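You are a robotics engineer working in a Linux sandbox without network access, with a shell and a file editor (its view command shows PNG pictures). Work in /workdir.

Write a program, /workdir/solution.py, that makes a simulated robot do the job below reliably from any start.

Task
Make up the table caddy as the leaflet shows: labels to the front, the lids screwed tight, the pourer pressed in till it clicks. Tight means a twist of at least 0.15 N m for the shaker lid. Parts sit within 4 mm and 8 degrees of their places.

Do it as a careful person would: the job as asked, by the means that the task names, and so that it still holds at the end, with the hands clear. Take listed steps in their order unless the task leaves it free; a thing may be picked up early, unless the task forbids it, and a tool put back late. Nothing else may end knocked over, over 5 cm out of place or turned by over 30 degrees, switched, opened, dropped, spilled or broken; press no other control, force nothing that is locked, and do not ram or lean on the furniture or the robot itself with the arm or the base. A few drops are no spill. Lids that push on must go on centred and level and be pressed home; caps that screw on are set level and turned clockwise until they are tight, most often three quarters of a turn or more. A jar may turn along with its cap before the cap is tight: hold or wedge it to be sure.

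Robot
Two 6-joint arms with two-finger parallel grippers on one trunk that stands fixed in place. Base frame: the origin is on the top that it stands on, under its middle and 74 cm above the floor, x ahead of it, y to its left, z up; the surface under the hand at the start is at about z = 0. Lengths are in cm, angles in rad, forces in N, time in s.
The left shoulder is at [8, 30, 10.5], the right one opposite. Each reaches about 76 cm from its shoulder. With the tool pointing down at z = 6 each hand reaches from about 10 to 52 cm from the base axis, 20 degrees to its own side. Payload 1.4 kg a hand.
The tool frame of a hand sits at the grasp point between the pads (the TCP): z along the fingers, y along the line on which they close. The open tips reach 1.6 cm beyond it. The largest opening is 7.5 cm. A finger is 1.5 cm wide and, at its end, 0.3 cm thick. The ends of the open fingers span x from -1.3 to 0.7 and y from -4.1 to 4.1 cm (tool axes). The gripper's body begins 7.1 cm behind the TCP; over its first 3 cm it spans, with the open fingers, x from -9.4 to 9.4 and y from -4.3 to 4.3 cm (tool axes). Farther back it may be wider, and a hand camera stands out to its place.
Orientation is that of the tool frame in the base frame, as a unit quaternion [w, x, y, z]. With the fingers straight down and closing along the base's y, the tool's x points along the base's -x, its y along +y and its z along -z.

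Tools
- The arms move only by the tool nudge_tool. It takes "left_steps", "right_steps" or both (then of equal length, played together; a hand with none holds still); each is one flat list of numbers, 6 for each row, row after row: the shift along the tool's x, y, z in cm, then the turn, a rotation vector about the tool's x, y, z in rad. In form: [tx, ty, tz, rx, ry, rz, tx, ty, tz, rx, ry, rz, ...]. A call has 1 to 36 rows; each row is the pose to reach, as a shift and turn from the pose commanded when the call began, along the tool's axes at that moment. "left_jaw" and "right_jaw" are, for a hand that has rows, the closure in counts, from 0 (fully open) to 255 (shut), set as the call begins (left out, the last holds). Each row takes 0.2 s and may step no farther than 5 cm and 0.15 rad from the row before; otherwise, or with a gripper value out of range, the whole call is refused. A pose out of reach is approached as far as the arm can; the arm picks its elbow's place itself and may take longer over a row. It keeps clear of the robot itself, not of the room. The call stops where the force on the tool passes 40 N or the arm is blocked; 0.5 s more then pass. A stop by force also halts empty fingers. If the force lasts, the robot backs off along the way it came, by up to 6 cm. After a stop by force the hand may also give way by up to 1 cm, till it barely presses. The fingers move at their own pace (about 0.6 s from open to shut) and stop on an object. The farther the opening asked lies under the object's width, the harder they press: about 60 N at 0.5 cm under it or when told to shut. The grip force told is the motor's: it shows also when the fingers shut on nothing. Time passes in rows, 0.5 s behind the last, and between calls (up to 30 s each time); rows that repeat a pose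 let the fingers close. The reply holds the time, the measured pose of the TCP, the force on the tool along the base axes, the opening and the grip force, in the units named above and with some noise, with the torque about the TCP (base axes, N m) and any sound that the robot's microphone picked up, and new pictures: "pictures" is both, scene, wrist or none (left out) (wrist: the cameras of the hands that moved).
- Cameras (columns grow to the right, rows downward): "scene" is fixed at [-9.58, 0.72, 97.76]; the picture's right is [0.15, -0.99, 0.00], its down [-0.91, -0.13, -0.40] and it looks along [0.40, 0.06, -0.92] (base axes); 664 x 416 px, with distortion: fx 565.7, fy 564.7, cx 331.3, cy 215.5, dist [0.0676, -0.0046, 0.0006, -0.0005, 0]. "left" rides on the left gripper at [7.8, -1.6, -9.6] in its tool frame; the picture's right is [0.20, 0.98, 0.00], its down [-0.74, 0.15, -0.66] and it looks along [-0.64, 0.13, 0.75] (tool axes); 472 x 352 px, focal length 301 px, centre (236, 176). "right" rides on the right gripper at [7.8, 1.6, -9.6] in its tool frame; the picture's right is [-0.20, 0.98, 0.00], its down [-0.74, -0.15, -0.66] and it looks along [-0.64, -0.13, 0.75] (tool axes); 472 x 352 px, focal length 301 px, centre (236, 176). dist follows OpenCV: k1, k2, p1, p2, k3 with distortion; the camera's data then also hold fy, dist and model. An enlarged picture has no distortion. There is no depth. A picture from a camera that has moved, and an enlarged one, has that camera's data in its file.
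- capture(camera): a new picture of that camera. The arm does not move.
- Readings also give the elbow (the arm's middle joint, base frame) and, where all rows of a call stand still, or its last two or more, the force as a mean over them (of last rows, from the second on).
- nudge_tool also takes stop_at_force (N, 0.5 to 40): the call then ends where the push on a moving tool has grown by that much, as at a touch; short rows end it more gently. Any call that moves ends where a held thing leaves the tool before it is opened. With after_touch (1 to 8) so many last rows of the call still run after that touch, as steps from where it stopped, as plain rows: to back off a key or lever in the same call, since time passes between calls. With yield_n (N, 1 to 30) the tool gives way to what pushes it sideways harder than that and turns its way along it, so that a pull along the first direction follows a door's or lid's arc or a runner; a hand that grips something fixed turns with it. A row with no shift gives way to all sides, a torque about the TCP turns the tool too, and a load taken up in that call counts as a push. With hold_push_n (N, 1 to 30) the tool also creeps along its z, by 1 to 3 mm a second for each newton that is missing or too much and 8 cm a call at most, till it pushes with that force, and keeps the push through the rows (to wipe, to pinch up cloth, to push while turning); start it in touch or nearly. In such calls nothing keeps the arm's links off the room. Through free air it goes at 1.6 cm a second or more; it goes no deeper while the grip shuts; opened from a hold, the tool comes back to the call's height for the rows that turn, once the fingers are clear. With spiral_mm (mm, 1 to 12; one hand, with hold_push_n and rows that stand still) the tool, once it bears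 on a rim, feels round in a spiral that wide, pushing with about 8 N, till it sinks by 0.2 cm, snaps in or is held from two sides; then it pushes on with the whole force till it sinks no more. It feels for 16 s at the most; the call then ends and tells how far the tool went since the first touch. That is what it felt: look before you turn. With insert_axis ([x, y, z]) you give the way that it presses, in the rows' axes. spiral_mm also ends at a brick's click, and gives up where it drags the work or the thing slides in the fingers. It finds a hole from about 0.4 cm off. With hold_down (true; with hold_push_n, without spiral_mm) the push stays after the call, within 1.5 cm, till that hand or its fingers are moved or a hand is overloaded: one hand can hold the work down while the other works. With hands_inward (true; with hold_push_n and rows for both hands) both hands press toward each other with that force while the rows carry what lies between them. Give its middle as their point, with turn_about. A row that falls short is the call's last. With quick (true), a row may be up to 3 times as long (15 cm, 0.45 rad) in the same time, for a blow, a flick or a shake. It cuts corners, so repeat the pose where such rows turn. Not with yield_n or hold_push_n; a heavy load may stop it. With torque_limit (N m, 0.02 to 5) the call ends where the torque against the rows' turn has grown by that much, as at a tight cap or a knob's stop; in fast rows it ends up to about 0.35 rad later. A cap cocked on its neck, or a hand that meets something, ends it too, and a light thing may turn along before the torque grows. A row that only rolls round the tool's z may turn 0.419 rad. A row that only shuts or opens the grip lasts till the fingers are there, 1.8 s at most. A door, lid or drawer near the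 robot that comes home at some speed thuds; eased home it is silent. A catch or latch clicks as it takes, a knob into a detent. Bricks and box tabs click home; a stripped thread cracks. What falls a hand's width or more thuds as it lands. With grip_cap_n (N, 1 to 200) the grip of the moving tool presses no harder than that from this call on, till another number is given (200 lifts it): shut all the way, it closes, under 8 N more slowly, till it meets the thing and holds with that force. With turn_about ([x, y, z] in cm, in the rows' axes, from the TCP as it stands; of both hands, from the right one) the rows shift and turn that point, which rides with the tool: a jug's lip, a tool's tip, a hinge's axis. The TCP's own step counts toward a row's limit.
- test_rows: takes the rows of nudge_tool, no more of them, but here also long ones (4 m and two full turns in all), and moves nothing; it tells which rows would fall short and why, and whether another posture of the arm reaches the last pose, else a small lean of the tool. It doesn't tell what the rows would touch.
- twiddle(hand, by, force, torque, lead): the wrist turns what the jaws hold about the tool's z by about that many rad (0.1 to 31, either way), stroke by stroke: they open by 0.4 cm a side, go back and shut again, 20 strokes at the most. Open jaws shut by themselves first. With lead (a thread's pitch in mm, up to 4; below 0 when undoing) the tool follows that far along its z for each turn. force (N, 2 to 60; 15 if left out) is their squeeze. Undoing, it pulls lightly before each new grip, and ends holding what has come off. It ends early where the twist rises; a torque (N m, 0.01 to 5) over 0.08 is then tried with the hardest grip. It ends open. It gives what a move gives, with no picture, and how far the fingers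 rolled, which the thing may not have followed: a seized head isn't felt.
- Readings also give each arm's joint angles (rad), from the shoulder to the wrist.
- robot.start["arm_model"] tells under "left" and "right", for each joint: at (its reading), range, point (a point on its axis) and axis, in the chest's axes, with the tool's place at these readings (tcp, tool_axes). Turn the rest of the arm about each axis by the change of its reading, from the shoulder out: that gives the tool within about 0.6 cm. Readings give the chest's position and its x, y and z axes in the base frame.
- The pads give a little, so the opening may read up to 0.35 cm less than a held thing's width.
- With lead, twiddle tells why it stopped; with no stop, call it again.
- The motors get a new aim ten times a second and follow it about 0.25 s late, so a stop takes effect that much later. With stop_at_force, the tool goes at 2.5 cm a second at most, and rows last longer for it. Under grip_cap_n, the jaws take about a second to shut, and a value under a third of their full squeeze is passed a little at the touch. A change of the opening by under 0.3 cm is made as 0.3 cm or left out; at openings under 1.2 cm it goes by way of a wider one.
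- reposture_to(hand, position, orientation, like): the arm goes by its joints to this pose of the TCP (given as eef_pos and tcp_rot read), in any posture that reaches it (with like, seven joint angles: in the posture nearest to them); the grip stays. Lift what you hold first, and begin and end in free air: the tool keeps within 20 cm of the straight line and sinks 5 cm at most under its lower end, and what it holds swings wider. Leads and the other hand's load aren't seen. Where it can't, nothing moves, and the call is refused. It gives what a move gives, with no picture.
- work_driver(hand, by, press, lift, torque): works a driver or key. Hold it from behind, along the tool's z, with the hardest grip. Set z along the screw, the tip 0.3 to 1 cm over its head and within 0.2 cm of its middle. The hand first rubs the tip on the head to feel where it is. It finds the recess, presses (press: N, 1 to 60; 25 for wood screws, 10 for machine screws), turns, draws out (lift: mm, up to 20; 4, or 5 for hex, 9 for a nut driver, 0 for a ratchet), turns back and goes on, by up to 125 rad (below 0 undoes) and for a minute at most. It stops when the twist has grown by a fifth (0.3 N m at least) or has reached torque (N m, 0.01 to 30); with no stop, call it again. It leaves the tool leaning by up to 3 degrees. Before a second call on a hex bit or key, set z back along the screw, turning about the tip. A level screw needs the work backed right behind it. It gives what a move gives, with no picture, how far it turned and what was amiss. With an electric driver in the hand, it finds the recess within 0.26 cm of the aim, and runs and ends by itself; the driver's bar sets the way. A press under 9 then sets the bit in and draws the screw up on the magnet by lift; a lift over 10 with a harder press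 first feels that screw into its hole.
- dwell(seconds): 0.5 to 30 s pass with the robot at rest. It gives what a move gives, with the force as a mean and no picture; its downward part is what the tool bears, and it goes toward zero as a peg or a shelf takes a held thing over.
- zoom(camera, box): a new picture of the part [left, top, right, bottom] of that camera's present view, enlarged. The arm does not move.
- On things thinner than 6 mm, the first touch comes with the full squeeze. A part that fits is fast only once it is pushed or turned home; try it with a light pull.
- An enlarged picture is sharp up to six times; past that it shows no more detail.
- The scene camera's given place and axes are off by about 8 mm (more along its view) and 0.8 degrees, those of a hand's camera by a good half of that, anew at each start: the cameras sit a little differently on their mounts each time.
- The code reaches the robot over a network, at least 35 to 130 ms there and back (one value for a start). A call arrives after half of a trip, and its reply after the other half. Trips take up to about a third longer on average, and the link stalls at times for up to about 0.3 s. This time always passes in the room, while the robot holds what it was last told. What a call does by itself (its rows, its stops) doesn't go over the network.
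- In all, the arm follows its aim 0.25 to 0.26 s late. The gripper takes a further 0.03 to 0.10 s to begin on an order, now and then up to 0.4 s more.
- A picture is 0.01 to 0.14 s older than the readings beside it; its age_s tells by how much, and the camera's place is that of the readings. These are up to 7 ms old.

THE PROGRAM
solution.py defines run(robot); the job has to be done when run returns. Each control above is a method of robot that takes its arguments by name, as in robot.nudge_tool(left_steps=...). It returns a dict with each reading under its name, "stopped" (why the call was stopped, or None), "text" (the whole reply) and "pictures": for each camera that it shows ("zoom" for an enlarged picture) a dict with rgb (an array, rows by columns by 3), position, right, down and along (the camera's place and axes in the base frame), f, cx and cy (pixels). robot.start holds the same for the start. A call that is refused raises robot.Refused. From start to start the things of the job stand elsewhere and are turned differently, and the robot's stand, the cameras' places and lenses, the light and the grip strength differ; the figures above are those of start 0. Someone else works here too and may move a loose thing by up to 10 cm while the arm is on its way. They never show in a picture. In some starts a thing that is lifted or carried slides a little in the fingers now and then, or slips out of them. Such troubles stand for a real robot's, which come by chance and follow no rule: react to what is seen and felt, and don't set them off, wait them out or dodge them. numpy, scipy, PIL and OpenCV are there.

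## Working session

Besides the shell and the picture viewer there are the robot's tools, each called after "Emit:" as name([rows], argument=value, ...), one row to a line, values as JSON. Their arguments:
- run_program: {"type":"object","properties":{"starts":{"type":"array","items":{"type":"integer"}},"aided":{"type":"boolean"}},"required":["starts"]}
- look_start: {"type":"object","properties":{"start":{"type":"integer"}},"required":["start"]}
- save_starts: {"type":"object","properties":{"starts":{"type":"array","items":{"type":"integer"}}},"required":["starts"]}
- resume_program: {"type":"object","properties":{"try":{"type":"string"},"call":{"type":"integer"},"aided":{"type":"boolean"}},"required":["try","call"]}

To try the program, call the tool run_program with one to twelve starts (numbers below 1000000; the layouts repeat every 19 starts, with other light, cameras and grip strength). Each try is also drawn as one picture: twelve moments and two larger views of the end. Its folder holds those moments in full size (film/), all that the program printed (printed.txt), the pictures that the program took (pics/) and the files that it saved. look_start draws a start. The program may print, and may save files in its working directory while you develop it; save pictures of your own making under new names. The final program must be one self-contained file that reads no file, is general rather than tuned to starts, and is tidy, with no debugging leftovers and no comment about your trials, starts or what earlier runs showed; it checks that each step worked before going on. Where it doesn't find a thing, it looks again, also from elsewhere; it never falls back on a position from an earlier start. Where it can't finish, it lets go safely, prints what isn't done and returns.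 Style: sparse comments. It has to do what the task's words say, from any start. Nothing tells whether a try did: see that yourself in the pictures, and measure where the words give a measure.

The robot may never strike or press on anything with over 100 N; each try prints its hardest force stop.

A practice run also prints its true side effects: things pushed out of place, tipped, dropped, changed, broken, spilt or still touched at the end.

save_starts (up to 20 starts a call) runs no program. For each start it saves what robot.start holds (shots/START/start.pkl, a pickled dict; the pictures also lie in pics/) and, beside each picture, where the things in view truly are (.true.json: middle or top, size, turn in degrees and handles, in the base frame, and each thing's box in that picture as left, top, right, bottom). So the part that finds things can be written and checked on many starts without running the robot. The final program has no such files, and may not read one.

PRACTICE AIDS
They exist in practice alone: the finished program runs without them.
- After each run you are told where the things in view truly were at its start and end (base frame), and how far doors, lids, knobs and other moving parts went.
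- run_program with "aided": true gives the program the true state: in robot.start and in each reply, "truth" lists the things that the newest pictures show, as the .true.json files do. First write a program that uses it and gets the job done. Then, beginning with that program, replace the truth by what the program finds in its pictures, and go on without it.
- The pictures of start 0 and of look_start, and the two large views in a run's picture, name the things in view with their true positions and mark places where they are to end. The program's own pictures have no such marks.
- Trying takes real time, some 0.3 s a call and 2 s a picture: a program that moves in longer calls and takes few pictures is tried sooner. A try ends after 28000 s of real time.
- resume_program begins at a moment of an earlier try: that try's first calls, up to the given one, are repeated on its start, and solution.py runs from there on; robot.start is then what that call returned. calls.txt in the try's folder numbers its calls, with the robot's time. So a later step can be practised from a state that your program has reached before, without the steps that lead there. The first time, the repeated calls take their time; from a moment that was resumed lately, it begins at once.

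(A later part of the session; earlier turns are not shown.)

```bash
cd /workdir && cat src/d_room.py src/e_arm.py src/f_calib.py
```

```text
from c_shapes import *  # BUILD


# ---------------------------------------------------------------- the room

@dataclass(eq=False)
class Thing:
    name: str
    kind: Kind
    T: np.ndarray
    faced: bool = False  # whether it is known which side its label is on
    fallen: bool = False

    @property
    def rests(self):
        return self.kind.rests + self.kind.tumbles * self.fallen

    @property
    def middle(self):
        return apply(self.T, self.kind.middle)

    @property
    def heart(self):
        return apply(self.T, self.kind.heart)

    @property
    def corners(self):
        return apply(self.T, self.kind.corners)

    @property
    def bounds(self):
        return apply(self.T, block(self.kind.corners.min(0) - 0.5, self.kind.corners.max(0) + 0.5))

    def move_to(self, T):
        """Takes on a measured pose, keeping track of its sides as long as it has hardly turned."""
        T = self.alike(T)
        self.T, self.faced = T, self.faced and apart(self.T, T)[1] < 0.5

    def alike(self, T):
        """Of the poses that look like T, the one nearest to its own."""
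        poses = T @ self.kind.symmetries
        return poses[apart(self.T, poses)[1].argmin()]

    def solids(self):
        return [Solid(self.T @ s.T, s.half, s.corner) for s in self.kind.solids]

    def spheres(self):
        """Small spheres over its surface, in its own frame."""
        out = []
        for s in self.kind.solids:
            r = min(0.5, s.half.min())
            P = grid(*(np.linspace(r - h, h - r, int(1.3 * (h - r) + 1.99)) for h in s.half))
            d = s.distance(P)
            P[:, :2] -= unit(P[:, :2]) * np.maximum(d + r, 0)[:, None]
            out.append(np.c_[apply(s.T, P), np.full(len(P), r)][d > -r - 0.1])
        return np.concatenate(out)


class Room:
    """What is known to stand on the table."""

    def __init__(self):
        self.things, self.unknown = [], []
        self.fence(74, 52, -58)

    def fence(self, back, left, right):
        """Sets what the arms keep away from: the robot itself and whatever lies beyond the work area."""
        self.area = (8, right + 3, back - 6, left - 3)
        self.fixtures = [slab((-40, -7, 0), (6, 7, 100)), slab((back, -200, 0), (200, 200, 100)),
                         slab((back - 44, left, 0), (200, 200, 100)), slab((-100, -200, 0), (200, right, 100)),
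                         slab((back - 50, -200, 0), (200, right + 17, 4))]
        self.fixtures += [slab((-4, y - 10, 0), (10, y + 10, 1)) for y in (-30, 30)]
        self.fixtures += [slab((-1, y - 7, 0), (13, y + 7, 17), 7) for y in (-30, 30)]

    def __getitem__(self, name):
        return next((thing for thing in self.things if thing.name == name), None)

    def add(self, thing):
        self.things.append(thing)
        return thing

    def solids(self, skip=()):
        return self.fixtures + self.unknown + [s for thing in self.things if thing not in skip for s in thing.solids()]

    def floors(self, p, reach=2.5):
        """Heights of what a thing near a point may stand on."""
        found, table = set(), True
        for thing in self.things:
            if thing.kind in (BOARD, CADDY):
                outside = (np.abs(apply(inv(thing.T), p)[:2]) - thing.kind.solids[0].half[:2]).max()
                table &= outside > -reach
                if outside < reach / 3:
                    found.add(BOARD_TOP if thing.kind is BOARD else POCKET_FLOOR)
        return sorted(found | {0.0} if table else found)

    def gap(self, points, but=None):
        """Distances from points to the nearest fixture or thing, boards apart."""
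        solids = [s for thing in self.things if thing is not but and thing.kind not in (BOARD, CUP) for s in thing.solids()]
        return np.min([s.distance(apply(inv(s.T), points)) for s in self.fixtures + solids], 0)

    def taken(self, thing, T):
        """Whether a thing at T would lie where one of its like is known to be."""
        middle = apply(T, thing.kind.middle)
        return any(other is not thing and other.kind is thing.kind and norm(other.middle - middle) < 1.5 for other in self.things)


def clearance(P, radii, solids, most=4.0):
    """For each set of spheres P (sets, spheres, 3), the gap to the table and the solids, up to most."""
    gap = np.minimum((P[..., 2] - radii).min(1), most)
    lo, hi = (P - radii[:, None]).min(1), (P + radii[:, None]).max(1)
    for s in solids:
        span, centre = np.abs(s.T[:3, :3]) @ s.half, s.T[:3, 3]
        near = np.flatnonzero(np.maximum(lo - centre - span, centre - span - hi).max(1) < np.maximum(gap, -0.5))
        if len(near):
            gap[near] = np.minimum(gap[near], (s.distance((P[near] - centre) @ s.T[:3, :3]) - radii).min(1))
    return gap
from d_room import *  # BUILD
from scipy.sparse.csgraph import dijkstra


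# ---------------------------------------------------------------- the arms

# What sets an arm apart from its readings: foot, joint zeros, sag per N m, backlash, the camera's seat.
ERROR_MEAN = np.r_[0.2, 0, -0.07, np.zeros(6), 0, 7.5e-4, 7e-4, 0.0044, 0.0124, 0.016,
                   -0.002, -1e-4, 0, -1e-4, -2e-4, -6e-4, np.zeros(6)]
ERROR_SPREAD = np.r_[[0.06] * 3, 0.007, 0.006, 0.007, 0.028, 0.025, 0.048, 1e-5, 3e-4, 6e-4, 0.002, 0.004, 0.008,
                     [5e-4] * 6, 0.25, 0.32, 0.6, 0.006, 0.004, 0.004]
HOME = backward(pose(FLANGE[:3, :3], (33.7, 0, 12)))
COMPLIANCE = np.array([0.0125, 0.0125, 0.0125, 0.1, 0.1, 0.1])  # rad per N m
FULL_OPENING = 7.5


def picture_pose(picture):
    axes = np.c_[picture["right"], picture["down"], picture["along"]]
    return pose(Rotation.from_matrix(axes).as_matrix(), picture["position"])


class Arm:
    """One arm. Joint angles are those that its motors read; poses are where the tool truly is."""

    def __init__(self, robot, side, room):
        self.robot, self.side, self.sign, self.room = robot, side, SIDES[side], room
        self.foot, self.errors = shift((6.0, 30.0 * self.sign, 0.0)), ERROR_MEAN.copy()
        self.way, self.other = np.zeros(6), None
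        self.held = self.grip = self.leg = self.clasp = None
        self.sounds, self.balked = [], []
        self.margin, self.random = 2.5, np.random.default_rng(0)
        self.note(robot.start)
        self.aim = self.read
        self.lens = Shot(robot.start["pictures"][side], None)
        self.seat = inv(self.read) @ picture_pose(robot.start["pictures"][side])
        self.postures, self.cameras = self.stances(), (None, None)

    def note(self, reply):
        self.reply, self.opening = reply, reply[self.side + "_opening"]
        turn = Rotation.from_quat(np.roll(reply[self.side + "_tcp_rot"], -1))
        self.read = pose(turn.as_matrix(), reply[self.side + "_eef_pos"])
        self.q = backward(inv(self.foot) @ self.read)
        self.force, self.torque = reply[self.side + "_force"], reply[self.side + "_wrist_torque"]
        self.sounds.append(str(reply.get("heard")))
        if self.held:
            self.held.T = self.tool() @ self.grip

    def base(self, errors):
        return self.foot @ shift(errors[..., :3] + forward(HOME)[0][:3, 3] - forward(HOME + errors[..., 3:9])[0][..., :3, 3])

    def true_joints(self, q, way, errors):
        return q + errors[..., 3:9] + errors[..., 9:15] * gravity_torques(q) + errors[..., 15:21] * way

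    def tool(self, q=None, way=0.0, errors=None):
        q, way = (self.q, self.way) if q is None else (q, way)
        errors = self.errors if errors is None else errors
        return self.base(errors) @ forward(self.true_joints(q, way, errors))[0]

    def mount(self, errors=None):
        return self.seat @ twist((self.errors if errors is None else errors)[..., 21:])

    def solve(self, T, way=0.0):
        true = q = backward(inv(self.base(self.errors)) @ T)
        for _ in range(2):
            q = q + true - self.true_joints(q, way, self.errors)
        return q

    def droop(self, q):
        """How far the load pulls the soft joints from their aims."""
        if not self.held:
            return 0.0
        T, points, axes = forward(q)
        lever = apply(T @ self.grip, self.held.kind.heart)[..., None, :] - points
        return COMPLIANCE * self.held.kind.weight / 100 * (np.cross(lever, -UP) * axes).sum(-1)

    def leeway(self, q):
        return np.minimum(room_to_limits(q), room_to_limits(q + self.errors[3:9]) + 0.01)

    # ------------------------------------------------------------ room to move

    def spheres(self, Q, opening, load=None):
        T, joints, axes = forward(Q + self.errors[3:9] + self.errors[9:15] * gravity_torques(Q))
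        hand = hand_spheres(self.sign, opening)
        hand = hand if load is None else np.r_[hand, load]
        elbow, wrist, centre = joints[:, 2], joints[:, 3], joints[:, 4]
        links = [elbow + (wrist - elbow) * t for t in (0.25, 0.5, 0.75, 1.0)]
        links += [centre + axes[:, 4] * d for d in (0.0, 3.5, 6.5)] + [(wrist + centre) / 2 + axes[:, 4] * 5]
        P = np.concatenate([apply(T, hand[:, :3]), np.stack(links, 1)], 1)
        return apply(self.base(self.errors), P), np.r_[hand[:, 3], [4.2] * 4, [3.5] * 4]

    def load(self):
        if not self.held:
            return None
        spheres = self.held.spheres()
        return np.c_[apply(self.grip, spheres[:, :3]), spheres[:, 3]]

    def outline(self):
        P, radii = self.spheres(self.q[None], self.opening, self.load())
        return [slab(part.min(0) - 3, part.max(0) + 3) for part in (P[0, :-8], P[0, -8:])]

    def obstacles(self, skip=(), alone=False):
        return self.room.solids((self.held, *skip)) + ([] if alone else self.other.outline())

    def gaps(self, Q, opening=None, skip=(), load=None, alone=False):
        opening, solids = self.opening if opening is None else opening, self.obstacles(skip, alone)
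        parts = np.array_split(Q, len(Q) // 1000 + 1)
        return np.concatenate([clearance(*self.spheres(part, opening, load), solids) for part in parts])

    def trace(self, a, b, step, turn):
        """Joint angles on the straight way from a to b, close enough for the given tool steps."""
        T = self.tool(np.linspace(a, b, 9))
        far, turned = apart(T[:-1], T[1:])
        return np.linspace(a, b, int(8 * max(far.max() / step, turned.max() / turn)) + 2)

    def retreat(self, q, way, distances):
        """Postures that take the tool away from that of q, leaning it outward as far as the wrist needs."""
        T, across = forward(q)[0], rot(2, q[0])
        leans = across @ rot(1, -np.arange(0, 1.2, 0.02)) @ across.T
        Q = backward(pose(leans @ T[:3, :3], T[:3, 3] + np.outer(distances, way)[:, None]))
        good = self.leeway(Q) > 0
        return Q[np.arange(len(Q)), good.argmax(1)][good.any(1)]

    def route(self, goal):
        """Corners of a free way to the goal. A load is kept low and level."""
        ends, load, solids = np.array([self.q, goal]), self.load(), self.obstacles()
        tools, slack = self.tool(ends), np.minimum(self.gaps(ends, load=load) - 0.15, self.margin)
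        ups = (tools @ self.grip)[:, :3, 2] if self.held else None

        def free(Q):
            T = self.tool(Q)
            need = [s + growth * np.maximum(norm(T[:, :3, 3] - end[:3, 3], axis=1) - 1, 0) for s, end in zip(slack, tools)]
            ok = clearance(*self.spheres(Q, self.opening, load), solids) >= np.minimum(np.min(need, 0), self.margin)
            return ok & ((T @ self.grip)[:, 2, 2] > ups[:, 2].min() - 0.25) if self.held else ok

        for growth, spread, count in ((0.25, 1, 160), (0.2, 1, 30), (0.1, 1, 70), (0.1, 3, 160), (0.03, 2, 40), (0, 2, 100)):
            if free(self.trace(self.q, goal, 1.2, 0.1)).all():
                return [goal]
            seeds = np.concatenate([self.retreat(q, way, (2, 4, 7, 11, 16, 22))
                                    for q, T in zip(ends, tools) for way in (UP, -T[:3, 2])])
            (a, b), (t, scale) = self.random.choice(np.r_[ends, seeds], (2, 1500)), self.random.random((2, 1500, 1))
            Q = a + t * (b - a) + self.random.normal(size=(1500, 6)) * scale * spread * (0.3, 0.25, 0.2, 0.3, 0.2, 0.4)
            Q[:, 3] = np.minimum(Q[:, 3], UPPER[3] - 0.06)
            Q = np.r_[seeds, Q[self.leeway(Q) > 0][:700]]
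            Q = np.r_[ends, Q[free(Q)][:count]]
            T = self.tool(Q)
            cost = norm(T[:, None, :3, 3] - T[:, :3, 3], axis=2) + 8 * norm(Q[:, None] - Q, axis=2) + 4
            if self.held:
                cost *= 1 + np.maximum(T[:, None, 2, 3], T[:, 2, 3]) / 12
            checked = set()
            while len(checked) < 250:
                length, before = dijkstra(cost, indices=1, return_predecessors=True)
                if np.isinf(length[0]):
                    break
                way = [0]
                while way[-1] != 1:
                    way.append(before[way[-1]])
                for i, j in zip(way, way[1:]):
                    if (i, j) not in checked:
                        checked.add((i, j))
                        if not free(self.trace(Q[i], Q[j], 1.2, 0.1)).all():
                            cost[i, j] = cost[j, i] = np.inf
                            break
                else:
                    return list(Q[way[1:]])
        return None

    # ------------------------------------------------------------ moving

    def send(self, aims, jaw=None, **options):
        """Plays one call's rows and keeps track of the pose that is commanded after it."""
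        rows = {self.side + "_steps": untwist(inv(self.aim) @ np.array(aims)).ravel().tolist()}
        if jaw is not None:
            rows[self.side + "_jaw"] = int(np.clip(round(255 * (1 - jaw / FULL_OPENING)), 0, 255))
        before = self.q
        self.note(self.robot.nudge_tool(**rows, **options))
        self.way = np.clip(self.way + (self.q - before) / 0.004, -1, 1)
        far, turned = apart(self.read, aims[-1])
        short = any(key.startswith(self.side + " hand out of reach") for key in self.reply)
        stopped = self.reply["stopped"] or ("out of reach" if short else None)
        self.aim = self.read if stopped else aims[-1]
        return stopped or ("blocked" if far > 4 or turned > 0.25 else None)

    def anchor(self):
        """Commands the aim outright, since rows only ever add to the last command."""
        turn = np.roll(Rotation.from_matrix(self.aim[:3, :3]).as_quat(), 1)
        with contextlib.suppress(self.robot.Refused):
            self.note(self.robot.reposture_to(hand=self.side, position=self.aim[:3, 3].tolist(), orientation=turn.tolist(),
                                              like=self.reply[self.side + "_joint angles"]))

    def play(self, Q, **options):
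        """Runs through joint angles, a row each; tells why it stopped early, if it did."""
        if not np.isfinite(Q).all():
            raise Trouble(f"out of the {self.side} arm's reach")
        aims = self.foot @ forward(Q - self.droop(Q))[0]
        for part in np.array_split(aims, (len(aims) + 35) // 36):
            stopped = self.send(part, **options)
            if stopped:
                return stopped
        return None

    def balk(self, T, why):
        """Gives the trouble to raise, and notes the tool pose that didn't work out, so that others are preferred."""
        if not (self.held and self.emptied()):
            self.balked.append(T)
        return Trouble(why)

    def aimed(self):
        q = backward(inv(self.foot) @ self.aim)
        return q + self.droop(q)

    def travel(self, goal):
        if not np.isfinite(goal).all():
            raise Trouble(f"out of the {self.side} arm's reach")
        corners = self.route(goal)
        if corners is None:
            raise self.balk(self.tool(goal), f"no free way for the {self.side} arm")
        step, turn = (2.0, 0.09) if self.held else (3.5, 0.13)
        corners = [self.aimed()] + corners
        Q = np.concatenate([self.trace(a, b, step, turn)[1:] for a, b in zip(corners, corners[1:])])
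        Q = np.r_[[corners[0]] * 2, Q, [goal] * 2]
        stopped = self.play((Q[:-2] + Q[1:-1] + Q[2:]) / 3)
        self.way = np.where(np.abs(goal - corners[-2]) > 0.01, np.sign(goal - corners[-2]), self.way)
        if stopped:
            raise self.balk(self.tool(goal), f"the {self.side} arm was stopped on its way: {stopped}")
        far, turned = apart(self.tool(), self.tool(goal))
        if far > 0.85 or turned > (0.06 if self.held else 0.035):
            say(" lag", self.q - goal, far, turned)  # DEBUG
            self.anchor()

    def line(self, A, B, step=1.0, turn=0.08):
        far, turned = apart(A, B)
        t = np.linspace(0, 1, int(max(far / step, turned / turn)) + 2)[1:]
        T = between(A, B, t)
        T[:, :3, 3] = A[:3, 3] + np.outer(t, B[:3, 3] - A[:3, 3])
        return self.solve(T)

    def glide(self, T, step=1.0, **options):
        """Moves the tool straight to a pose."""
        Q = self.line(self.tool(self.aimed()), T, step)
        if not (room_to_limits(Q) > -0.04).all():
            raise Trouble(f"out of the {self.side} arm's reach")
        return self.play(np.r_[Q, Q[-1:]], **options)

    def settle(self, T, near=0.05, tries=10, strain=0.03):
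        """Creeps through the joints' friction till the tool is at T; gives how far off it ends."""
        plain = self.solve(T)
        for _ in range(tries):
            far, turned = apart(self.tool(), T)
            if far < near and turned < near / 8:
                break
            miss = self.solve(T, self.way) - self.q
            turning_back = (miss * self.way < 0) & (np.abs(miss) > 0.0008)
            step = miss + 0.002 * np.sign(miss) * turning_back
            if self.play(self.trace(self.aimed(), plain + np.clip(self.aimed() + step - plain, -strain, strain), 1.0, 0.1)):
                break
        return apart(self.tool(), T)[0]

    def relax(self):
        self.play(self.trace(self.aimed(), self.q, 1.0, 0.1))

    def jaws(self, opening):
        self.send([self.aim] * 4, opening)

    def emptied(self):
        return self.opening < min(0.5 * self.clasp, 0.2)

    def withdraw(self, distance):
        """Draws the hand back along its fingers, as far as it can go."""
        T = self.tool(self.aimed())
        Q = self.line(T, T @ shift(-distance * UP), 0.7)
        Q = Q[np.cumprod(room_to_limits(Q) > -0.02) > 0]
        if len(Q):
            self.play(np.r_[Q, Q[-1:]])

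    def rise(self, height=26.0):
        Q = np.r_[[self.aimed()], self.retreat(self.aimed(), UP, np.arange(1.5, height - self.aim[2, 3], 1.5))]
        if len(Q) > 1:
            self.play(np.concatenate([self.trace(a, b, 2.0, 0.1)[1:] for a, b in zip(Q, Q[1:])]))

    def park(self):
        rests = np.array([[turn * self.sign, -0.55, 0.05, -0.25, 0.0, 0.0] for turn in (0.9, 0.6, 0.3, 0.0)])
        if np.abs(self.q - rests).max(1).min() > 0.05:
            self.travel(rests[np.argmax(self.gaps(rests) > 2.5)])

    # ------------------------------------------------------------ seeing

    def blinds(self):
        """Convex pieces of the hand, in its camera's frame."""
        return [apply(inv(self.mount()), piece) for piece in finger_corners(self.opening)]

    def look(self, around=None):
        """A picture from the hand camera, enlarged round the given points."""
        half, centre = self.lens.size / 2, None
        if around is not None:
            uv = np.clip(self.lens.pixels(apply(inv(self.tool() @ self.mount()), around)), 0, self.lens.size)
            half = half * np.clip(((uv.max(0) - uv.min(0) + 24) / self.lens.size).max(), 0.2, 1)
            centre = np.clip((uv.max(0) + uv.min(0)) / 2, half, self.lens.size - half)
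        if half[0] < 0.45 * self.lens.size[0]:
            box = np.r_[np.ceil(centre - half), np.floor(centre + half)].tolist()
            picture = self.robot.zoom(camera=self.side, box=box)["pictures"]["zoom"]
        else:
            picture = self.robot.capture(camera=self.side)["pictures"][self.side]
        shot = Shot(picture, None)
        shot.arm, shot.way = self, self.way
        shot.q = backward(inv(self.foot) @ picture_pose(picture) @ inv(self.seat))
        shot.T = self.tool(shot.q, shot.way) @ self.mount()
        for piece in self.blinds():
            shot.cover(piece, 0.008 * self.margin ** 2)
        return shot

    def stances(self):
        """Many postures from which the camera looks down on the table."""
        Q = self.random.uniform((-1.7, -0.9, -1.0, -1.9, -1.25, -1.9), (1.7, 1.3, 1.1, -0.12, 1.25, 1.9), (160000, 6))
        T = np.concatenate([self.foot @ forward(part)[0] for part in np.split(Q, 16)])
        x, y, z = T[:, :3, 3].T
        keep = (z > 6) & (z < 38) & (x > 10) & (x < 56) & (y * self.sign > -20) & (T[:, 2, 2] < -0.35)
        return Q[keep & ((T @ self.seat)[:, 2, 2] < -0.25)]

    def sights(self, points):
        """For each stance: the camera's place, and which of the points are in its picture."""
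        if self.cameras[0] is not self.errors:
            self.cameras = self.errors, self.tool(self.postures) @ self.mount()
        self.lens.covered[:] = 0
        for piece in self.blinds():
            self.lens.cover(piece, 0.04)
        self.lens.covered[:8], self.lens.covered[:, :8], self.lens.covered[:, -8:] = 1, 1, 1
        Q = apply(inv(self.cameras[1]), points)
        return self.cameras[1][:, :3, 3], self.lens.open_at(self.lens.pixels(Q)) & (Q[..., 2] > 4)

    def take_stance(self, merit, bonus=None):
        """Goes to the free stance of most merit; bonus(i) may add to that of the best few."""
        merit = merit - 0.04 * norm(self.postures - self.q, axis=1)
        best = np.argsort(-merit)[:1500]
        best = best[self.gaps(self.postures[best], load=self.load()) > self.margin + 0.5]
        if self.held:
            best = best[(self.tool(self.postures[best]) @ self.grip)[:, 2, 2] > min(0.7, self.held.T[2, 2] - 0.2)]
        best = best[:40]
        if bonus:
            best = best[np.argsort([-merit[i] - bonus(i) for i in best])]
        for i in best[:4]:
            if self.route(self.postures[i]):
                self.travel(self.postures[i])
                return i
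        raise Trouble(f"the {self.side} arm finds no place to look from")
from e_arm import *  # BUILD


# ---------------------------------------------------------------- calibration on the caddy

def screen_off(shot, things):
    shot.screens = [(thing, thing.T, faces) for thing in things for faces in thing.kind.shape.bodies]
    return shot


def find_caddy(shot):
    places = grid(np.arange(24, 46, 0.6), np.arange(-22, 27, 0.6), (-0.08, 0, 0.08))
    poses = pose(rot(2, places[:, 2]), places * (1, 1, 0))
    score = sum(edge_scores(CADDY.shape, part, shot, 4, 200)[0] for part in (poses, shift((0, 0, 2)) @ poses))
    fits = [lock_on_caddy(shot, poses[i], 0.06) for i in distinct(places, score, 2.5, 5)]
    return max(fits, key=lambda fit: fit.score * fit.support)


def lock_on_caddy(shot, T, reach):
    starts = sweep(CADDY.shape, T, shot, reach) if reach else [T]
    fits = [fit_edges(CADDY.shape, start, [shot], stiffness(2, 2, 2, 0.1, 0.1, 0.1)) for start in starts]
    return max(fits, key=lambda fit: fit.score * fit.support)


class Calibration:
    """Finds the caddy's place and both arms' errors from how the caddy appears in their pictures."""

    def __init__(self, arms, caddy):
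        self.arms, self.caddy, self.sightings = arms, caddy, {arm: [] for arm in arms}
        self.place = np.r_[caddy.T[:2, 3], 0.0]

    def add(self, shot, fit):
        if fit.amount < 60 or fit.support < 0.6:
            return False
        doubt = np.linalg.inv(fit.info + 1e-3 * np.eye(6)) + np.linalg.inv(stiffness(0.03, 0.03, 0.03, 1e-3, 4e-3, 1e-3))
        self.sightings[shot.arm].append((shot.q, shot.way, inv(shot.T) @ fit.T, np.linalg.cholesky(np.linalg.inv(doubt)).T))
        return True

    def misses(self, arm, X):
        q, way, seen, weight = (np.array(part) for part in zip(*self.sightings[arm]))
        caddy, errors = pose(rot(2, X[:, 2]), X[:, :3] * (1, 1, 0))[:, None], X[:, None, 3:]
        return (weight @ untwist(inv(caddy) @ arm.tool(q, way, errors) @ arm.mount(errors) @ seen)[..., None])[..., 0]

    def update(self):
        n = len(ERROR_MEAN)
        mean, hold = np.r_[self.place, ERROR_MEAN, ERROR_MEAN], 1 / np.r_[5, 5, 0.05, ERROR_SPREAD, ERROR_SPREAD] ** 2
        x = np.concatenate([self.place] + [arm.errors for arm in self.arms])
        for scale in (100, 30, 10, 5, 5):
            H, g = np.diag(hold), hold * (x - mean)
            for k, arm in enumerate(self.arms):
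                if self.sightings[arm]:
                    own = np.r_[0:3, 3 + n * k:3 + n * (k + 1)]
                    r = self.misses(arm, x[own] + 1e-5 * np.eye(n + 4, n + 3, -1))
                    r = (r / np.sqrt(1 + (r[0] ** 2).sum(1, keepdims=True) / scale ** 2)).reshape(n + 4, -1)
                    J = (r[1:] - r[0]) / 1e-5
                    H[np.ix_(own, own)] += J @ J.T
                    g[own] += J @ r[0]
            x = x - np.linalg.solve(H, g)
        self.place, self.caddy.T = x[:3], pose(rot(2, x[2]), (x[0], x[1], 0))
        for arm, errors in zip(self.arms, x[3:].reshape(2, n)):
            arm.errors = errors

    def good(self, arm):
        if not self.sightings[arm]:
            return 0
        return int((norm(self.misses(arm, np.r_[self.place, arm.errors][None])[0], axis=1) < 6).sum())
```

```bash
cd /workdir && cat src/g_sight.py src/h_bench.py
```

```text
from f_calib import *  # BUILD


# ---------------------------------------------------------------- finding things

LIKELY = 0.6


def ramp(x, zero, one):
    return np.clip((x - zero) / (one - zero), 0, 1)


def raw_tones(shot):
    """Greenness (which warm or cool light leaves alone), warmth and brightness, as logarithms."""
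    L = np.log(shot.smooth + 4)
    return np.dstack([L @ np.float32([-0.6, 1, -0.4]), L[..., 0] - L[..., 2], L.mean(2)])


def usual_tone(shots):
    return np.median(np.concatenate([raw_tones(shot)[shot.covered == 0][::7] for shot in shots]), 0)


def pixels_per_cm(shot):
    return shot.f * max(-shot.T[2, 2], 0.5) / max(shot.eye[2] - 2, 8)


def cue(shot, name):
    """How much each pixel looks like the named thing, from 0 to 1."""
    if name not in shot.cache:
        green, warm, light = np.moveaxis(raw_tones(shot) - shot.arm.tint, 2, 0)
        bright = light - np.median(light[shot.covered == 0][::7])
        plain = ramp(np.abs(green), 0.06, 0.035) * ramp(warm, 0.1, -0.08)
        if name == "cheese":
            like = ramp(green, 0.03, 0.06) * ramp(green, 0.22, 0.17) * ramp(light, -1, -0.4)
            like *= ramp(warm - green, -0.05, 0.03) * ramp(warm, 0.85, 0.65)
        elif name == "chilli":
            like = ramp(green, -0.09, -0.17)
        elif name == "oregano":
            mirroring = ramp(warm - green, 0.32, 0.22) * ramp(light, -0.35, -0.6)
            like = ramp(green, 0.04, 0.1) * np.maximum(ramp(warm - green, 0.06, -0.02), mirroring)
        elif name == "oil":
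            like = ramp(green, 0.05, 0.15) * ramp(warm - 2 * green, 0, 0.15) * ramp(light, 0.1, -0.25)
        elif name == "lid":
            disc = cv2.getStructuringElement(cv2.MORPH_ELLIPSE, (2 * int(0.22 * pixels_per_cm(shot)) + 3,) * 2)
            dots = ramp(cv2.morphologyEx(bright, cv2.MORPH_BLACKHAT, disc), 0.05, 0.2) * plain
            like = ramp(cv2.GaussianBlur(dots, (0, 0), 0.3 * pixels_per_cm(shot)), 0.04, 0.2)
        elif name == "bright":
            like = ramp(bright, -0.3, 0.5)
        else:
            like = plain * ramp(bright, -0.2, -0.55)
        shot.cache[name] = like.astype(np.float16)
    return shot.cache[name]


def votes(name, shots, points, size):
    """How much the shots agree that a blob of the named look lies at each point."""
    total, count = np.zeros(len(points)), np.zeros(len(points))
    for shot in shots:
        open_, sigma = (shot.covered == 0).astype(np.float32), 0.5 * size * pixels_per_cm(shot)
        Q = apply(inv(shot.T), points)
        uv = shot.pixels(Q)
        inside = shot.open_at(uv) & (Q[:, 2] > 3)
        total += inside * shot.at(cv2.GaussianBlur(cue(shot, name) * open_, (0, 0), sigma), uv)
        count += inside * shot.at(cv2.GaussianBlur(open_, (0, 0), sigma), uv)
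    return total / (count + 0.7)


def colour_scores(name, kind, poses, shot):
    """For many poses at once: how much of the thing's coloured part shows its colour, and how much is in view."""
    M = inv(shot.T) @ poses
    Q, normals = apply(M, kind.skin[:, :3]), kind.skin[:, 3:] @ np.swapaxes(M[:, :3, :3], 1, 2)
    uv = shot.pixels(Q)
    area = np.maximum(-(unit(Q) * normals).sum(-1), 0) * shot.open_at(uv) * (Q[..., 2] > 3)
    return (area * shot.at(cue(shot, name), uv)).sum(1), area.sum(1)


def appraise(name, kind, poses, shots):
    """Evidence for each of many like poses, from colour and from rough edges."""
    edges = np.sum([edge_scores(kind.shape, poses, shot, max(1, round(0.2 * pixels_per_cm(shot))), 80)
                    for shot in shots], 0)
    colour = np.sum([colour_scores(name, kind, poses, shot) for shot in shots], 0)
    return 2 * edges[0] / (edges[1] + 20) + colour[0] / (colour[1] + 2)


def in_view(shots, p):
    return [shot for shot in shots if apply(inv(shot.T), p)[2] > 3 and shot.open_at(shot.project(p))]


def spread(thing, T, frame, *sigmas):
    """Information that holds a thing at T, given how far it may shift and turn along the axes of a frame."""
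    A = adjoint(inv(frame) @ T)
    return A.T @ stiffness(*sigmas) @ A + np.diag([0] * 5 + [1e5 * thing.kind.round])


def on_table(thing, T, slide, lift, tilt, turn):
    return spread(thing, T, shift(apply(T, thing.kind.heart)), slide, slide, lift, tilt, tilt, turn)


def coloured(thing, fit, shots):
    views = fit.views or [fit.T] * len(shots)
    score, amount = np.sum([colour_scores(thing.name, thing.kind, T[None], shot) for T, shot in zip(views, shots)], 0)[:, 0]
    fit.colour = score / (amount + 1)
    return fit


def merit(fit):
    return fit.score / (fit.amount + 15) + 0.25 * fit.colour


def sure(fit):
    return merit(fit) > 0.76 and fit.support > 0.58 and fit.amount > 200


def plausible(thing, fit, looks):
    """Whether so many close looks bear a fit out: glass by its contents' colour, other things by their edges."""
    if thing.name in PRINT:
        return fit.colour > min(0.12 * looks, 0.3) and merit(fit) > min(0.36 + 0.08 * looks, LIKELY)
    return fit.support > min(0.48 + 0.06 * looks, 0.62)


def track(thing, T, shot, prior):
    """The best fit near T to one close picture. It is tried from several sides, as glass shows each edge twice."""
    shape, scale = thing.kind.shape, shot.f / norm(shot.eye - apply(T, thing.kind.middle))
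    draws = np.random.default_rng(0).normal(size=(1500, 6)) * np.linspace(0, 1.3, 1500)[:, None] ** 0.5
    poses = T @ twist(draws @ np.linalg.inv(np.linalg.cholesky(prior)))
    score, amount = edge_scores(shape, poses, shot, max(1, round(0.08 * scale)))
    marks = shot.project(apply(poses, shape.P[::len(shape.P) // 4])).reshape(len(poses), -1)
    starts = poses[[0] + distinct(marks, score / (amount + 15), 0.4 * scale, 7)]
    widths = np.geomspace(max(0.14 * scale, 2), max(0.04 * scale, 1), 4)

    def worth(fit):
        away = untwist(inv(T) @ fit.T)
        return fit.score / (fit.amount + 15) - 0.004 * away @ prior @ away

    best = max((fit_edges(shape, start, [shot], prior, widths, anchor=T, owner=thing) for start in starts), key=worth)
    return fit_edges(shape, best.T, [shot], prior, widths[[2, 3, 3]], anchor=T, owner=thing)


def fuse(thing, T, shots, floors=()):
    """Joins the fits to several close pictures, each of whose cameras may be a little off."""
    fits = [track(thing, T, shot, on_table(thing, T, 0.4, 0.3, 0.06, 0.1)) for shot in shots]
    doubt = np.linalg.inv(on_table(thing, T, 0.2, 0.2, 0.01, 0.01))
    weights = [fit.support ** 2 * np.linalg.inv(np.linalg.inv(fit.info + np.eye(6)) + doubt) for fit in fits]
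    pull = sum(weight @ untwist(inv(T) @ fit.T) for weight, fit in zip(weights, fits))
    T = T @ twist(np.linalg.solve(sum(weights) + 1e-3 * np.eye(6), pull))
    level = thing.kind.seated(T, floors) if floors else None
    score, amount = np.sum([(fit.score, fit.amount) for fit in fits], 0)
    return coloured(thing, Fit(T if level is None else level, score, amount, views=[fit.T for fit in fits]), shots)


def refit(thing, T, shots, room):
    """Fits a loose thing to all the shots at once, and seats it level if it nearly is."""
    shape, widths = thing.kind.shape, (6, 4, 3, 2, 1.4, 1)
    fit = fit_edges(shape, T, shots, on_table(thing, T, 1, 0.25, 0.1, 0.3), widths, 0.12, owner=thing)
    T = thing.kind.seated(fit.T, room.floors(apply(fit.T, thing.kind.middle)))
    if T is not None:
        seated = fit_edges(shape, T, shots, on_table(thing, T, 1, 0.08, 0.001, 0.3), widths, 0.12, owner=thing)
        fit = seated if seated.support > fit.support - 0.03 else fit
    return coloured(thing, fit, shots)


def examine(thing, spot, shots, room):
    """The best fits among all the ways in which the thing may rest with its coloured part near a spot."""
    kind, steps, starts, scores = thing.kind, np.arange(-2, 3) * 0.6, [], []
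    for R, lift in thing.rests:
        floors, low = room.floors(spot + R @ (kind.middle - kind.heart)), (kind.corners @ R[2]).min() - lift
        floors = floors[:1] if 0.1 < R[2, 2] < 0.99 else floors
        perch = spot[2] - kind.heart @ R[2] + low
        offsets = grid(steps, steps, (perch + steps[1:4] if perch > POCKET_FLOOR + 1.2 else np.array(floors)) - low)
        poses = pose(R, offsets + (spot - R @ kind.heart) * (1, 1, 0))
        score = appraise(thing.name, kind, poses, shots)
        starts.append(poses[score.argmax()])
        scores.append(score.max())
    starts = np.array(starts)
    picked = set(np.argsort(scores)[-2:]) | set(distinct(starts[:, :3, 2], scores, 0.25, 5))
    return sorted((refit(thing, starts[i], shots, room) for i in picked), key=merit, reverse=True)


def neck_support(thing, fit, shots):
    """How clearly a jar's neck shows where the fit puts it: this tells the two ends of a lying jar apart."""
    fixed = stiffness(0.01, 0.01, 0.01, 0.001, 0.001, 0.001)
    necks = [fit_edges(thing.kind.neck, T, [shot], fixed, [max(1, 0.04 * shot.f / norm(shot.eye - T[:3, 3]))], owner=thing)
             for T, shot in zip(fit.views, shots)]
    return (3 + sum(neck.score for neck in necks)) / (10 + sum(neck.amount for neck in necks))


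def make_out(thing, shots, room):
    """The best fit to close pictures of a thing that is about where it was thought to be."""
    kind, fits = thing.kind, examine(thing, thing.heart, shots, room)
    starts = [fits[i].T for i in distinct(np.array([f.T[:3, 2] for f in fits]), [merit(f) for f in fits], 0.15, 2)]
    if abs(starts[0][2, 2]) < 0.3:
        heart = apply(starts[0], kind.heart)
        starts.append(shift(heart) @ spin(2, np.pi) @ shift(-heart) @ starts[0])
    fits = [fuse(thing, T, shots, room.floors(apply(T, kind.middle))) for T in starts + [thing.T]]
    return max(fits, key=lambda fit: merit(fit) + (0.4 * neck_support(thing, fit, shots) if thing.name in PRINT else 0))


def search(thing, shots, area, room, ruled_out=()):
    """Fits at the likeliest free places within an area (x0, y0, x1, y1), the best first."""
    kind, fits = thing.kind, []
    heights = np.unique([np.round((kind.heart - kind.corners) @ R[2] + lift + 0.4).max() for R, lift in thing.rests])
    points = grid(np.arange(area[0], area[2], 0.7), np.arange(area[1], area[3], 0.7), heights)
    above = apply(room["caddy"].T, grid(np.arange(-6, 6, 0.7), np.arange(-17, 17, 0.7), heights[-1] + np.arange(1, 14)))
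    above = above[((above[:, :2] > area[:2]) & (above[:, :2] < area[2:])).all(1) & (room.gap(above, thing) < heights[-1] + 1)]
    points = np.r_[points, above]
    points = points[(room.gap(points, thing) > 0.9) & np.all([norm(points - spot, axis=1) > 3 for spot in ruled_out], 0)]
    vote = votes(thing.name, shots, points, kind.blob) - 0.6 * votes(thing.name, shots, points, 3.5 * kind.blob)
    for i in distinct(points, vote, 3.5, 4 if thing.name in PRINT else 10):
        nearest = sorted(in_view(shots, points[i]), key=lambda shot: norm(shot.eye - points[i]) / shot.f)
        if vote[i] > max(0.06, 0.4 * vote.max()) and nearest and not any(map(sure, fits)):
            fit = examine(thing, points[i], nearest[:5], room)[0]
            if room.gap(apply(fit.T, kind.heart[None]), thing) > 0.5:
                fits.append(fit)
    return sorted(fits, key=merit, reverse=True)


def word_match(thing, T, shot):
    """How well the front of a jar at T shows its word; None if that side is not in good view."""
    width, height, ink = PRINT[thing.name]
    ys, zs = np.arange(1.9, -1.91, -0.05), thing.kind.label + np.arange(1.1, -1.11, -0.05)
    P = apply(T, grid(zs, ys, [-2.33])[:, ::-1])
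    uv, way = shot.project(P), shot.eye - P.mean(0)
    plain = shot.open_at(uv[::9]) & shot.clear(P[::9], thing)
    if -unit(way) @ T[:3, 0] < 0.3 or shot.f / norm(way) < 12 or plain.mean() < 0.9:
        return None
    canvas = cv2.putText(np.zeros((120, 600), np.uint8), thing.name.upper(), (20, 90), cv2.FONT_HERSHEY_SIMPLEX, 2.5, 255, 9)
    x, y, w, h = cv2.boundingRect(canvas)
    word = cv2.resize(np.float32(canvas[y:y + h, x:x + w]), (round(20 * width), round(20 * height)), interpolation=cv2.INTER_AREA)
    word = cv2.GaussianBlur(np.pad(word, ((4, 4), (1, 1))), (0, 0), 1.2)
    patch = ink * np.log(shot.sample(shot.smooth, uv.reshape(len(zs), len(ys), 2)).mean(2) + 10)
    patch, word = (cv2.GaussianBlur(a, (0, 0), 0.8) - cv2.GaussianBlur(a, (0, 0), 4) for a in (patch, word))
    return float(cv2.matchTemplate(patch, word, cv2.TM_CCOEFF_NORMED).max())


def read_sides(thing, views, shots):
    """For each side of a jar, the best match with its word; NaN for a side not yet seen."""
    marks = [[word_match(thing, T @ turn, shot) for T, shot in zip(views, shots)] for turn in thing.kind.symmetries]
    return np.array([max((mark for mark in side if mark is not None), default=np.nan) for side in marks])


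def find_large(kind, shots, places, count):
    """Fits of a large thing that stands on the table at one of the places (x, y, turn)."""
    poses = pose(rot(2, places[:, 2]), places * (1, 1, 0))
    score, amount = np.sum([edge_scores(kind.shape, poses, shot, 4, 90) for shot in shots], 0)
    fits = [fit_edges(kind.shape, poses[i], shots, stiffness(2, 2, 0.03, 0.002, 0.002, 0.1), (6, 4, 3, 2, 1.4, 1), 0.1)
            for i in distinct(places, score / (amount + 100), 3.0, count)]
    return sorted(fits, key=lambda fit: -fit.score / (fit.amount + 100))
from g_sight import *  # BUILD


# ---------------------------------------------------------------- getting to know the table

PARTS = [("oil", CRUET), ("oregano", SHAKER), ("chilli", SHAKER), ("cheese", SHAKER), ("lid", LID), ("lid", LID),
         ("lid", LID), ("sign", SIGN), ("pourer", POURER)]


class Bench:
    """The two arms and what they have found out."""

    def __init__(self, robot):
        self.robot, self.room = robot, Room()
        self.arms = [Arm(robot, side, self.room) for side in SIDES]
        self.arms[0].other, self.arms[1].other = self.arms[::-1]
        self.caddy = self.calibration = None
        self.shots, self.awake = [], False

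    def use(self, arm):
        if not arm.other.held:
            arm.other.park()
        return arm

    def wake(self, attempt):
        """Calibrates the arms and finds all things, keeping high over the table till then."""
        self.room.things, self.shots = [], []
        self.room.unknown = [slab((14, -75, 0), (70, 75, 16)),
                             slab((0, -75, 0), (20, 75, 32), T=shift((43, 0, 0)) @ spin(1, np.pi / 6))]
        for arm in self.arms:
            arm.errors, arm.margin = ERROR_MEAN.copy(), 2.5
            arm.rise()
            arm.jaws(0)
        for arm in self.arms:
            arm.park()
        self.search_caddy()
        for arm in self.arms:
            self.study_caddy(self.use(arm), 5)
            arm.tint = usual_tone([shot for shot in self.shots if shot.arm is arm])
            self.survey(arm, 6)
        self.take_stock()
        self.room.unknown = []
        for arm in self.arms[::-1]:
            self.study_caddy(self.use(arm), 4)
            arm.margin = 1.3
        self.shots, self.awake = [], True

    def search_caddy(self):
        for y, arm in itertools.product((0, 12, -12), self.arms):
            points = grid((27, 43), y + np.arange(-24, 25, 6), (3,))
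            eyes, seen = self.use(arm).sights(points)
            arm.take_stance(3 * seen.mean(1) + unit(eyes - points.mean(0))[:, 2])
            fit = find_caddy(arm.look())
            if fit.support > 0.68 and fit.amount > 200:
                self.caddy = self.room.add(Thing("caddy", CADDY, fit.T))
                self.calibration = Calibration(self.arms, self.caddy)
                self.calibration.add(self.sight_caddy(arm)[0], fit)
                self.calibration.update()
                x, y = self.caddy.T[:2, 3]
                return self.room.fence(x + 36, y + 63, y - 76)
        raise Trouble("the caddy is not to be seen")

    def sight_caddy(self, arm):
        shot = screen_off(arm.look(), [thing for thing in self.room.things if thing is not self.caddy])
        self.shots.append(shot)
        return shot, lock_on_caddy(shot, self.caddy.T, 0.16 if self.calibration.good(arm) < 3 else 0.04)

    def study_caddy(self, arm, count):
        """Looks at the caddy from postures unlike those so far."""
        points = apply(self.caddy.T, grid((-5, 5), (-14, -5, 5, 14), (3,)))
        tried, goal = [q for q, *_ in self.calibration.sightings[arm]], self.calibration.good(arm) + count
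        for _ in range(2 * count):
            eyes, seen = arm.sights(points)
            far = norm(eyes - points.mean(0), axis=1)
            novelty = np.min([norm((arm.postures - q) * (1.5, 1, 1, 1.5, 1.5, 0.6), axis=1) for q in tried or [arm.q]], 0)
            i = arm.take_stance(novelty - 0.03 * far - 10 * np.maximum(0.75 - seen.mean(1), 0) - (far > 42)
                                - ((eyes[:, 2] - 3) / far < 0.5))
            tried.append(arm.postures[i])
            if self.calibration.add(*self.sight_caddy(arm)):
                self.calibration.update()
            if self.calibration.good(arm) >= goal:
                return
        raise Trouble(f"the {arm.side} arm could not be calibrated")

    # ------------------------------------------------------------ the parts

    def survey(self, arm, count, area=None):
        """Looks over an arm's side of the table, or an area (x0, y0, x1, y1), from where it has been seen least."""
        near, far = sorted(self.caddy.T[1, 3] + arm.sign * np.array([6, 53]))
        x0, y0, x1, y1 = (16, near, 61, far) if area is None else area
        points = grid(np.linspace(x0, x1, 9), np.linspace(y0, y1, 9), (2, 11))
        self.use(arm).jaws(0)
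        for _ in range(count):
            eyes, seen = arm.sights(points)
            cover = sum((shot.open_at(shot.project(points)) & (norm(points - shot.eye, axis=1) < 50)
                         for shot in self.shots), np.zeros(len(points)))
            worth = (seen * ramp(norm(eyes[:, None] - points, axis=2), 70, 35)) @ 0.45 ** cover / (0.45 ** cover).sum()
            novelty = np.min([norm(eyes - shot.eye, axis=1) for shot in self.shots[-4:]] or [eyes[:, 0]], 0)
            arm.take_stance(4 * worth + 0.03 * np.minimum(novelty, 15))
            self.shots.append(arm.look())

    def take_stock(self):
        for shot in self.shots:
            shot.T = shot.arm.tool(shot.q, shot.way) @ shot.arm.mount()
        x, y = self.caddy.T[:2, 3]
        places = grid(np.arange(x + 16, x + 36), np.arange(y - 30, y + 30), np.arange(-2, 3) * 0.05)
        self.room.add(Thing("leaflet", LEAFLET, find_large(LEAFLET, self.shots, places, 4)[0].T))
        boards = []
        for sign in (1, -1):
            places = grid(np.arange(x - 7, x + 7, 0.7), y + sign * np.arange(21, 36, 0.7), np.arange(-4, 5) * 0.05)
            boards.append(self.room.add(Thing("board", BOARD, find_large(BOARD, self.shots, places, 3)[0].T)))
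        grey = min(boards, key=lambda board: votes("bright", self.shots, apply(board.T, grid((-9, 0, 9), (-5, 5), [1])), 2).mean())
        self.room.add(Thing("cup", CUP, grey.T @ shift(CUP_ON_BOARD)))
        for name, kind in PARTS:
            thing = Thing(name, kind, np.eye(4))
            self.seek(thing, (11, y - 52, x + 24, y + 52))
            self.room.add(thing)
            if kind is SIGN and thing.T[2, 2] > 0.9:
                thing.faced = True
                self.room.add(Thing("rest", REST, thing.T @ shift((0, 0, -0.5))))

    def seek(self, thing, area):
        """Finds a thing in the latest pictures, and takes more where they don't show it."""
        last_seen, ruled_out = thing.T, []
        for _ in range(4):
            fits = search(thing, [screen_off(shot, self.room.things) for shot in self.shots], area, self.room, ruled_out)
            say("   seek", thing.name, *("%.2f %.2f %.0f %.2f %s" % (merit(fit), fit.support, fit.amount, fit.colour, fit.T[:3, 3].round()) for fit in fits[:3]))  # DEBUG
            for fit in [fit for fit in fits if merit(fit) > 0.5][:3]:
                thing.T, thing.faced = fit.T, False
                if sure(fit) or self.measure(thing):
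                    return
                ruled_out.append(apply(fit.T, thing.kind.heart))
            thing.T, thing.fallen, area = last_seen, True, self.room.area
            for arm in self.arms:
                self.survey(arm, 2)
        raise Trouble(f"the {thing.name} is not to be found")

    def come_near(self, thing, earlier, unread):
        """Gives a free arm, brought to see a thing from a new side; unread are normals of faces that are still to be seen."""
        points, merits = thing.bounds, {}
        for arm in [arm for arm in self.arms if not arm.held]:
            eyes, seen = arm.sights(np.r_[points, (points + thing.middle) / 2])
            far, way = norm(eyes - thing.middle, axis=1), unit(eyes - thing.middle)
            novelty = np.min([norm(way - unit(shot.eye - thing.middle), axis=1) for shot in earlier] or [far], 0)
            merits[arm] = (4 * seen.mean(1) - 0.04 * np.abs(far - 20) + 1.5 * np.minimum(novelty, 0.9)
                           - 2 * np.abs(way[:, 2] - 0.7) + sum(ramp(way @ n, 0.33, 0.5) for n in unread))
        arm = max(merits, key=lambda arm: np.sort(merits[arm])[-20] + 0.02 * arm.sign * thing.middle[1])
        others = screen_off(arm.lens, self.room.things)

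        def in_sight(i):
            others.T = arm.cameras[1][i]
            return 4 * others.clear((points + thing.middle) / 2 + 0.3 * UP, thing).mean()

        self.use(arm).take_stance(merits[arm], in_sight)
        return arm

    def close_up(self, thing, earlier, unread=(), also=None):
        points = thing.bounds
        more = also.corners if also else 2 * thing.heart - points if abs(thing.T[2, 2]) < 0.3 else points
        return screen_off(self.come_near(thing, earlier, unread).look(np.r_[points, more]), self.room.things)

    def measure(self, thing, label=False):
        """Looks at a thing from two sides or more, if need be till its label's side is known; tells if it is there."""
        shots, unread = [], ()
        for _ in range(6):
            shots.append(self.close_up(thing, shots, unread))
            fit = make_out(thing, shots, self.room)
            say("   measure", thing.name, len(shots), "%.2f %.2f %.0f %.2f" % (merit(fit), fit.support, fit.amount, fit.colour), shot=shots[-1], fits=[(thing, fit.T)])  # DEBUG
            if not plausible(thing, fit, len(shots)) or self.room.taken(thing, fit.T):
                return False
            thing.move_to(fit.T)
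            if label and not thing.faced:
                unread = self.read_label(thing, fit, shots)
            if len(shots) > 1 and merit(fit) > LIKELY + 0.05 and (thing.faced or not len(unread)):
                break
        return True

    def inspect(self, thing):
        for _ in range(3):
            if self.measure(thing, thing.name in PRINT):
                return
            self.relocate(thing)
        raise Trouble(f"the {thing.name} cannot be made out")

    def read_label(self, thing, fit, shots):
        """Turns a jar's frame to its label, if that can be told; gives the sides that may still be looked at."""
        marks = read_sides(thing, [thing.alike(T) for T in fit.views], shots)
        say("   marks", marks)  # DEBUG
        blank = marks < 0.58
        if np.nan_to_num(marks).max() > 0.68 or (blank.sum() == 3 and len(shots) > 2):
            thing.T, thing.faced = thing.T @ spin(2, np.pi / 2 * np.nan_to_num(marks, nan=0.6).argmax()), True
        normals = -(thing.T[:3, :3] @ rot(2, np.arange(4) * np.pi / 2))[:, :, 0]
        return normals[(~blank | blank.all()) & (normals[:, 2] > -0.5)]

    def relocate(self, thing):
        """Looks round for a thing that is not where it was, keeping above wherever it may be."""
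        self.shots, (x, y, _) = [], thing.middle
        for arm in self.arms:
            arm.rise()
        self.room.unknown = [slab((x - 14, y - 14, 0), (x + 14, y + 14, thing.kind.height + CADDY_TOP))]
        area = np.clip((x - 15, y - 15, x + 15, y + 15), self.room.area[:2] * 2, self.room.area[2:] * 2)
        try:
            self.survey(self.arms[int(y < 0)], 4, area)
            self.seek(thing, area)
        finally:
            self.room.unknown = []

    def check_caddy(self):
        """Looks where the caddy stands now, from where the arms were calibrated; what is in it goes along."""
        points = apply(self.caddy.T, grid((-7, 7), (-19, -6, 6, 19), (3,)))
        for arm in self.arms[::-1 if points[:, 1].mean() < 0 else 1] * 2:
            eyes, seen = arm.sights(points)
            way = unit(eyes - points.mean(0))
            strange = np.min([norm(arm.postures - q, axis=1) for q, *_ in self.calibration.sightings[arm]], 0)
            self.use(arm).take_stance(3 * seen.mean(1) + way[:, 2] - 0.5 * way[:, 0] - 5 * strange + arm.random.random(len(eyes)))
            shot = screen_off(arm.look(), [thing for thing in self.room.things if thing is not self.caddy])
            fit = lock_on_caddy(shot, self.caddy.T, 0.04)
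            fit = fit if fit.support > 0.7 else find_caddy(shot)
            say("  caddy at %.2f %.0f" % (fit.support, fit.amount), fit.T[:3, 3] - self.caddy.T[:3, 3], shot=shot, fits=[(self.caddy, fit.T)])  # DEBUG
            if fit.support > 0.62 and fit.amount > 120:
                move = pose(rot(2, np.arctan2(fit.T[1, 0], fit.T[0, 0])), fit.T[:3, 3] * (1, 1, 0)) @ inv(self.caddy.T)
                if norm(apply(move, points) - points, axis=1).max() > 0.4:
                    for thing in [thing for thing in self.room.things if self.in_caddy(thing)]:
                        thing.T = move @ thing.T
                return
        raise Trouble("the caddy is not to be seen")

    def in_caddy(self, thing):
        return (np.abs(apply(inv(self.caddy.T), thing.middle)[:2]) < CADDY.solids[0].half[:2]).all()
```

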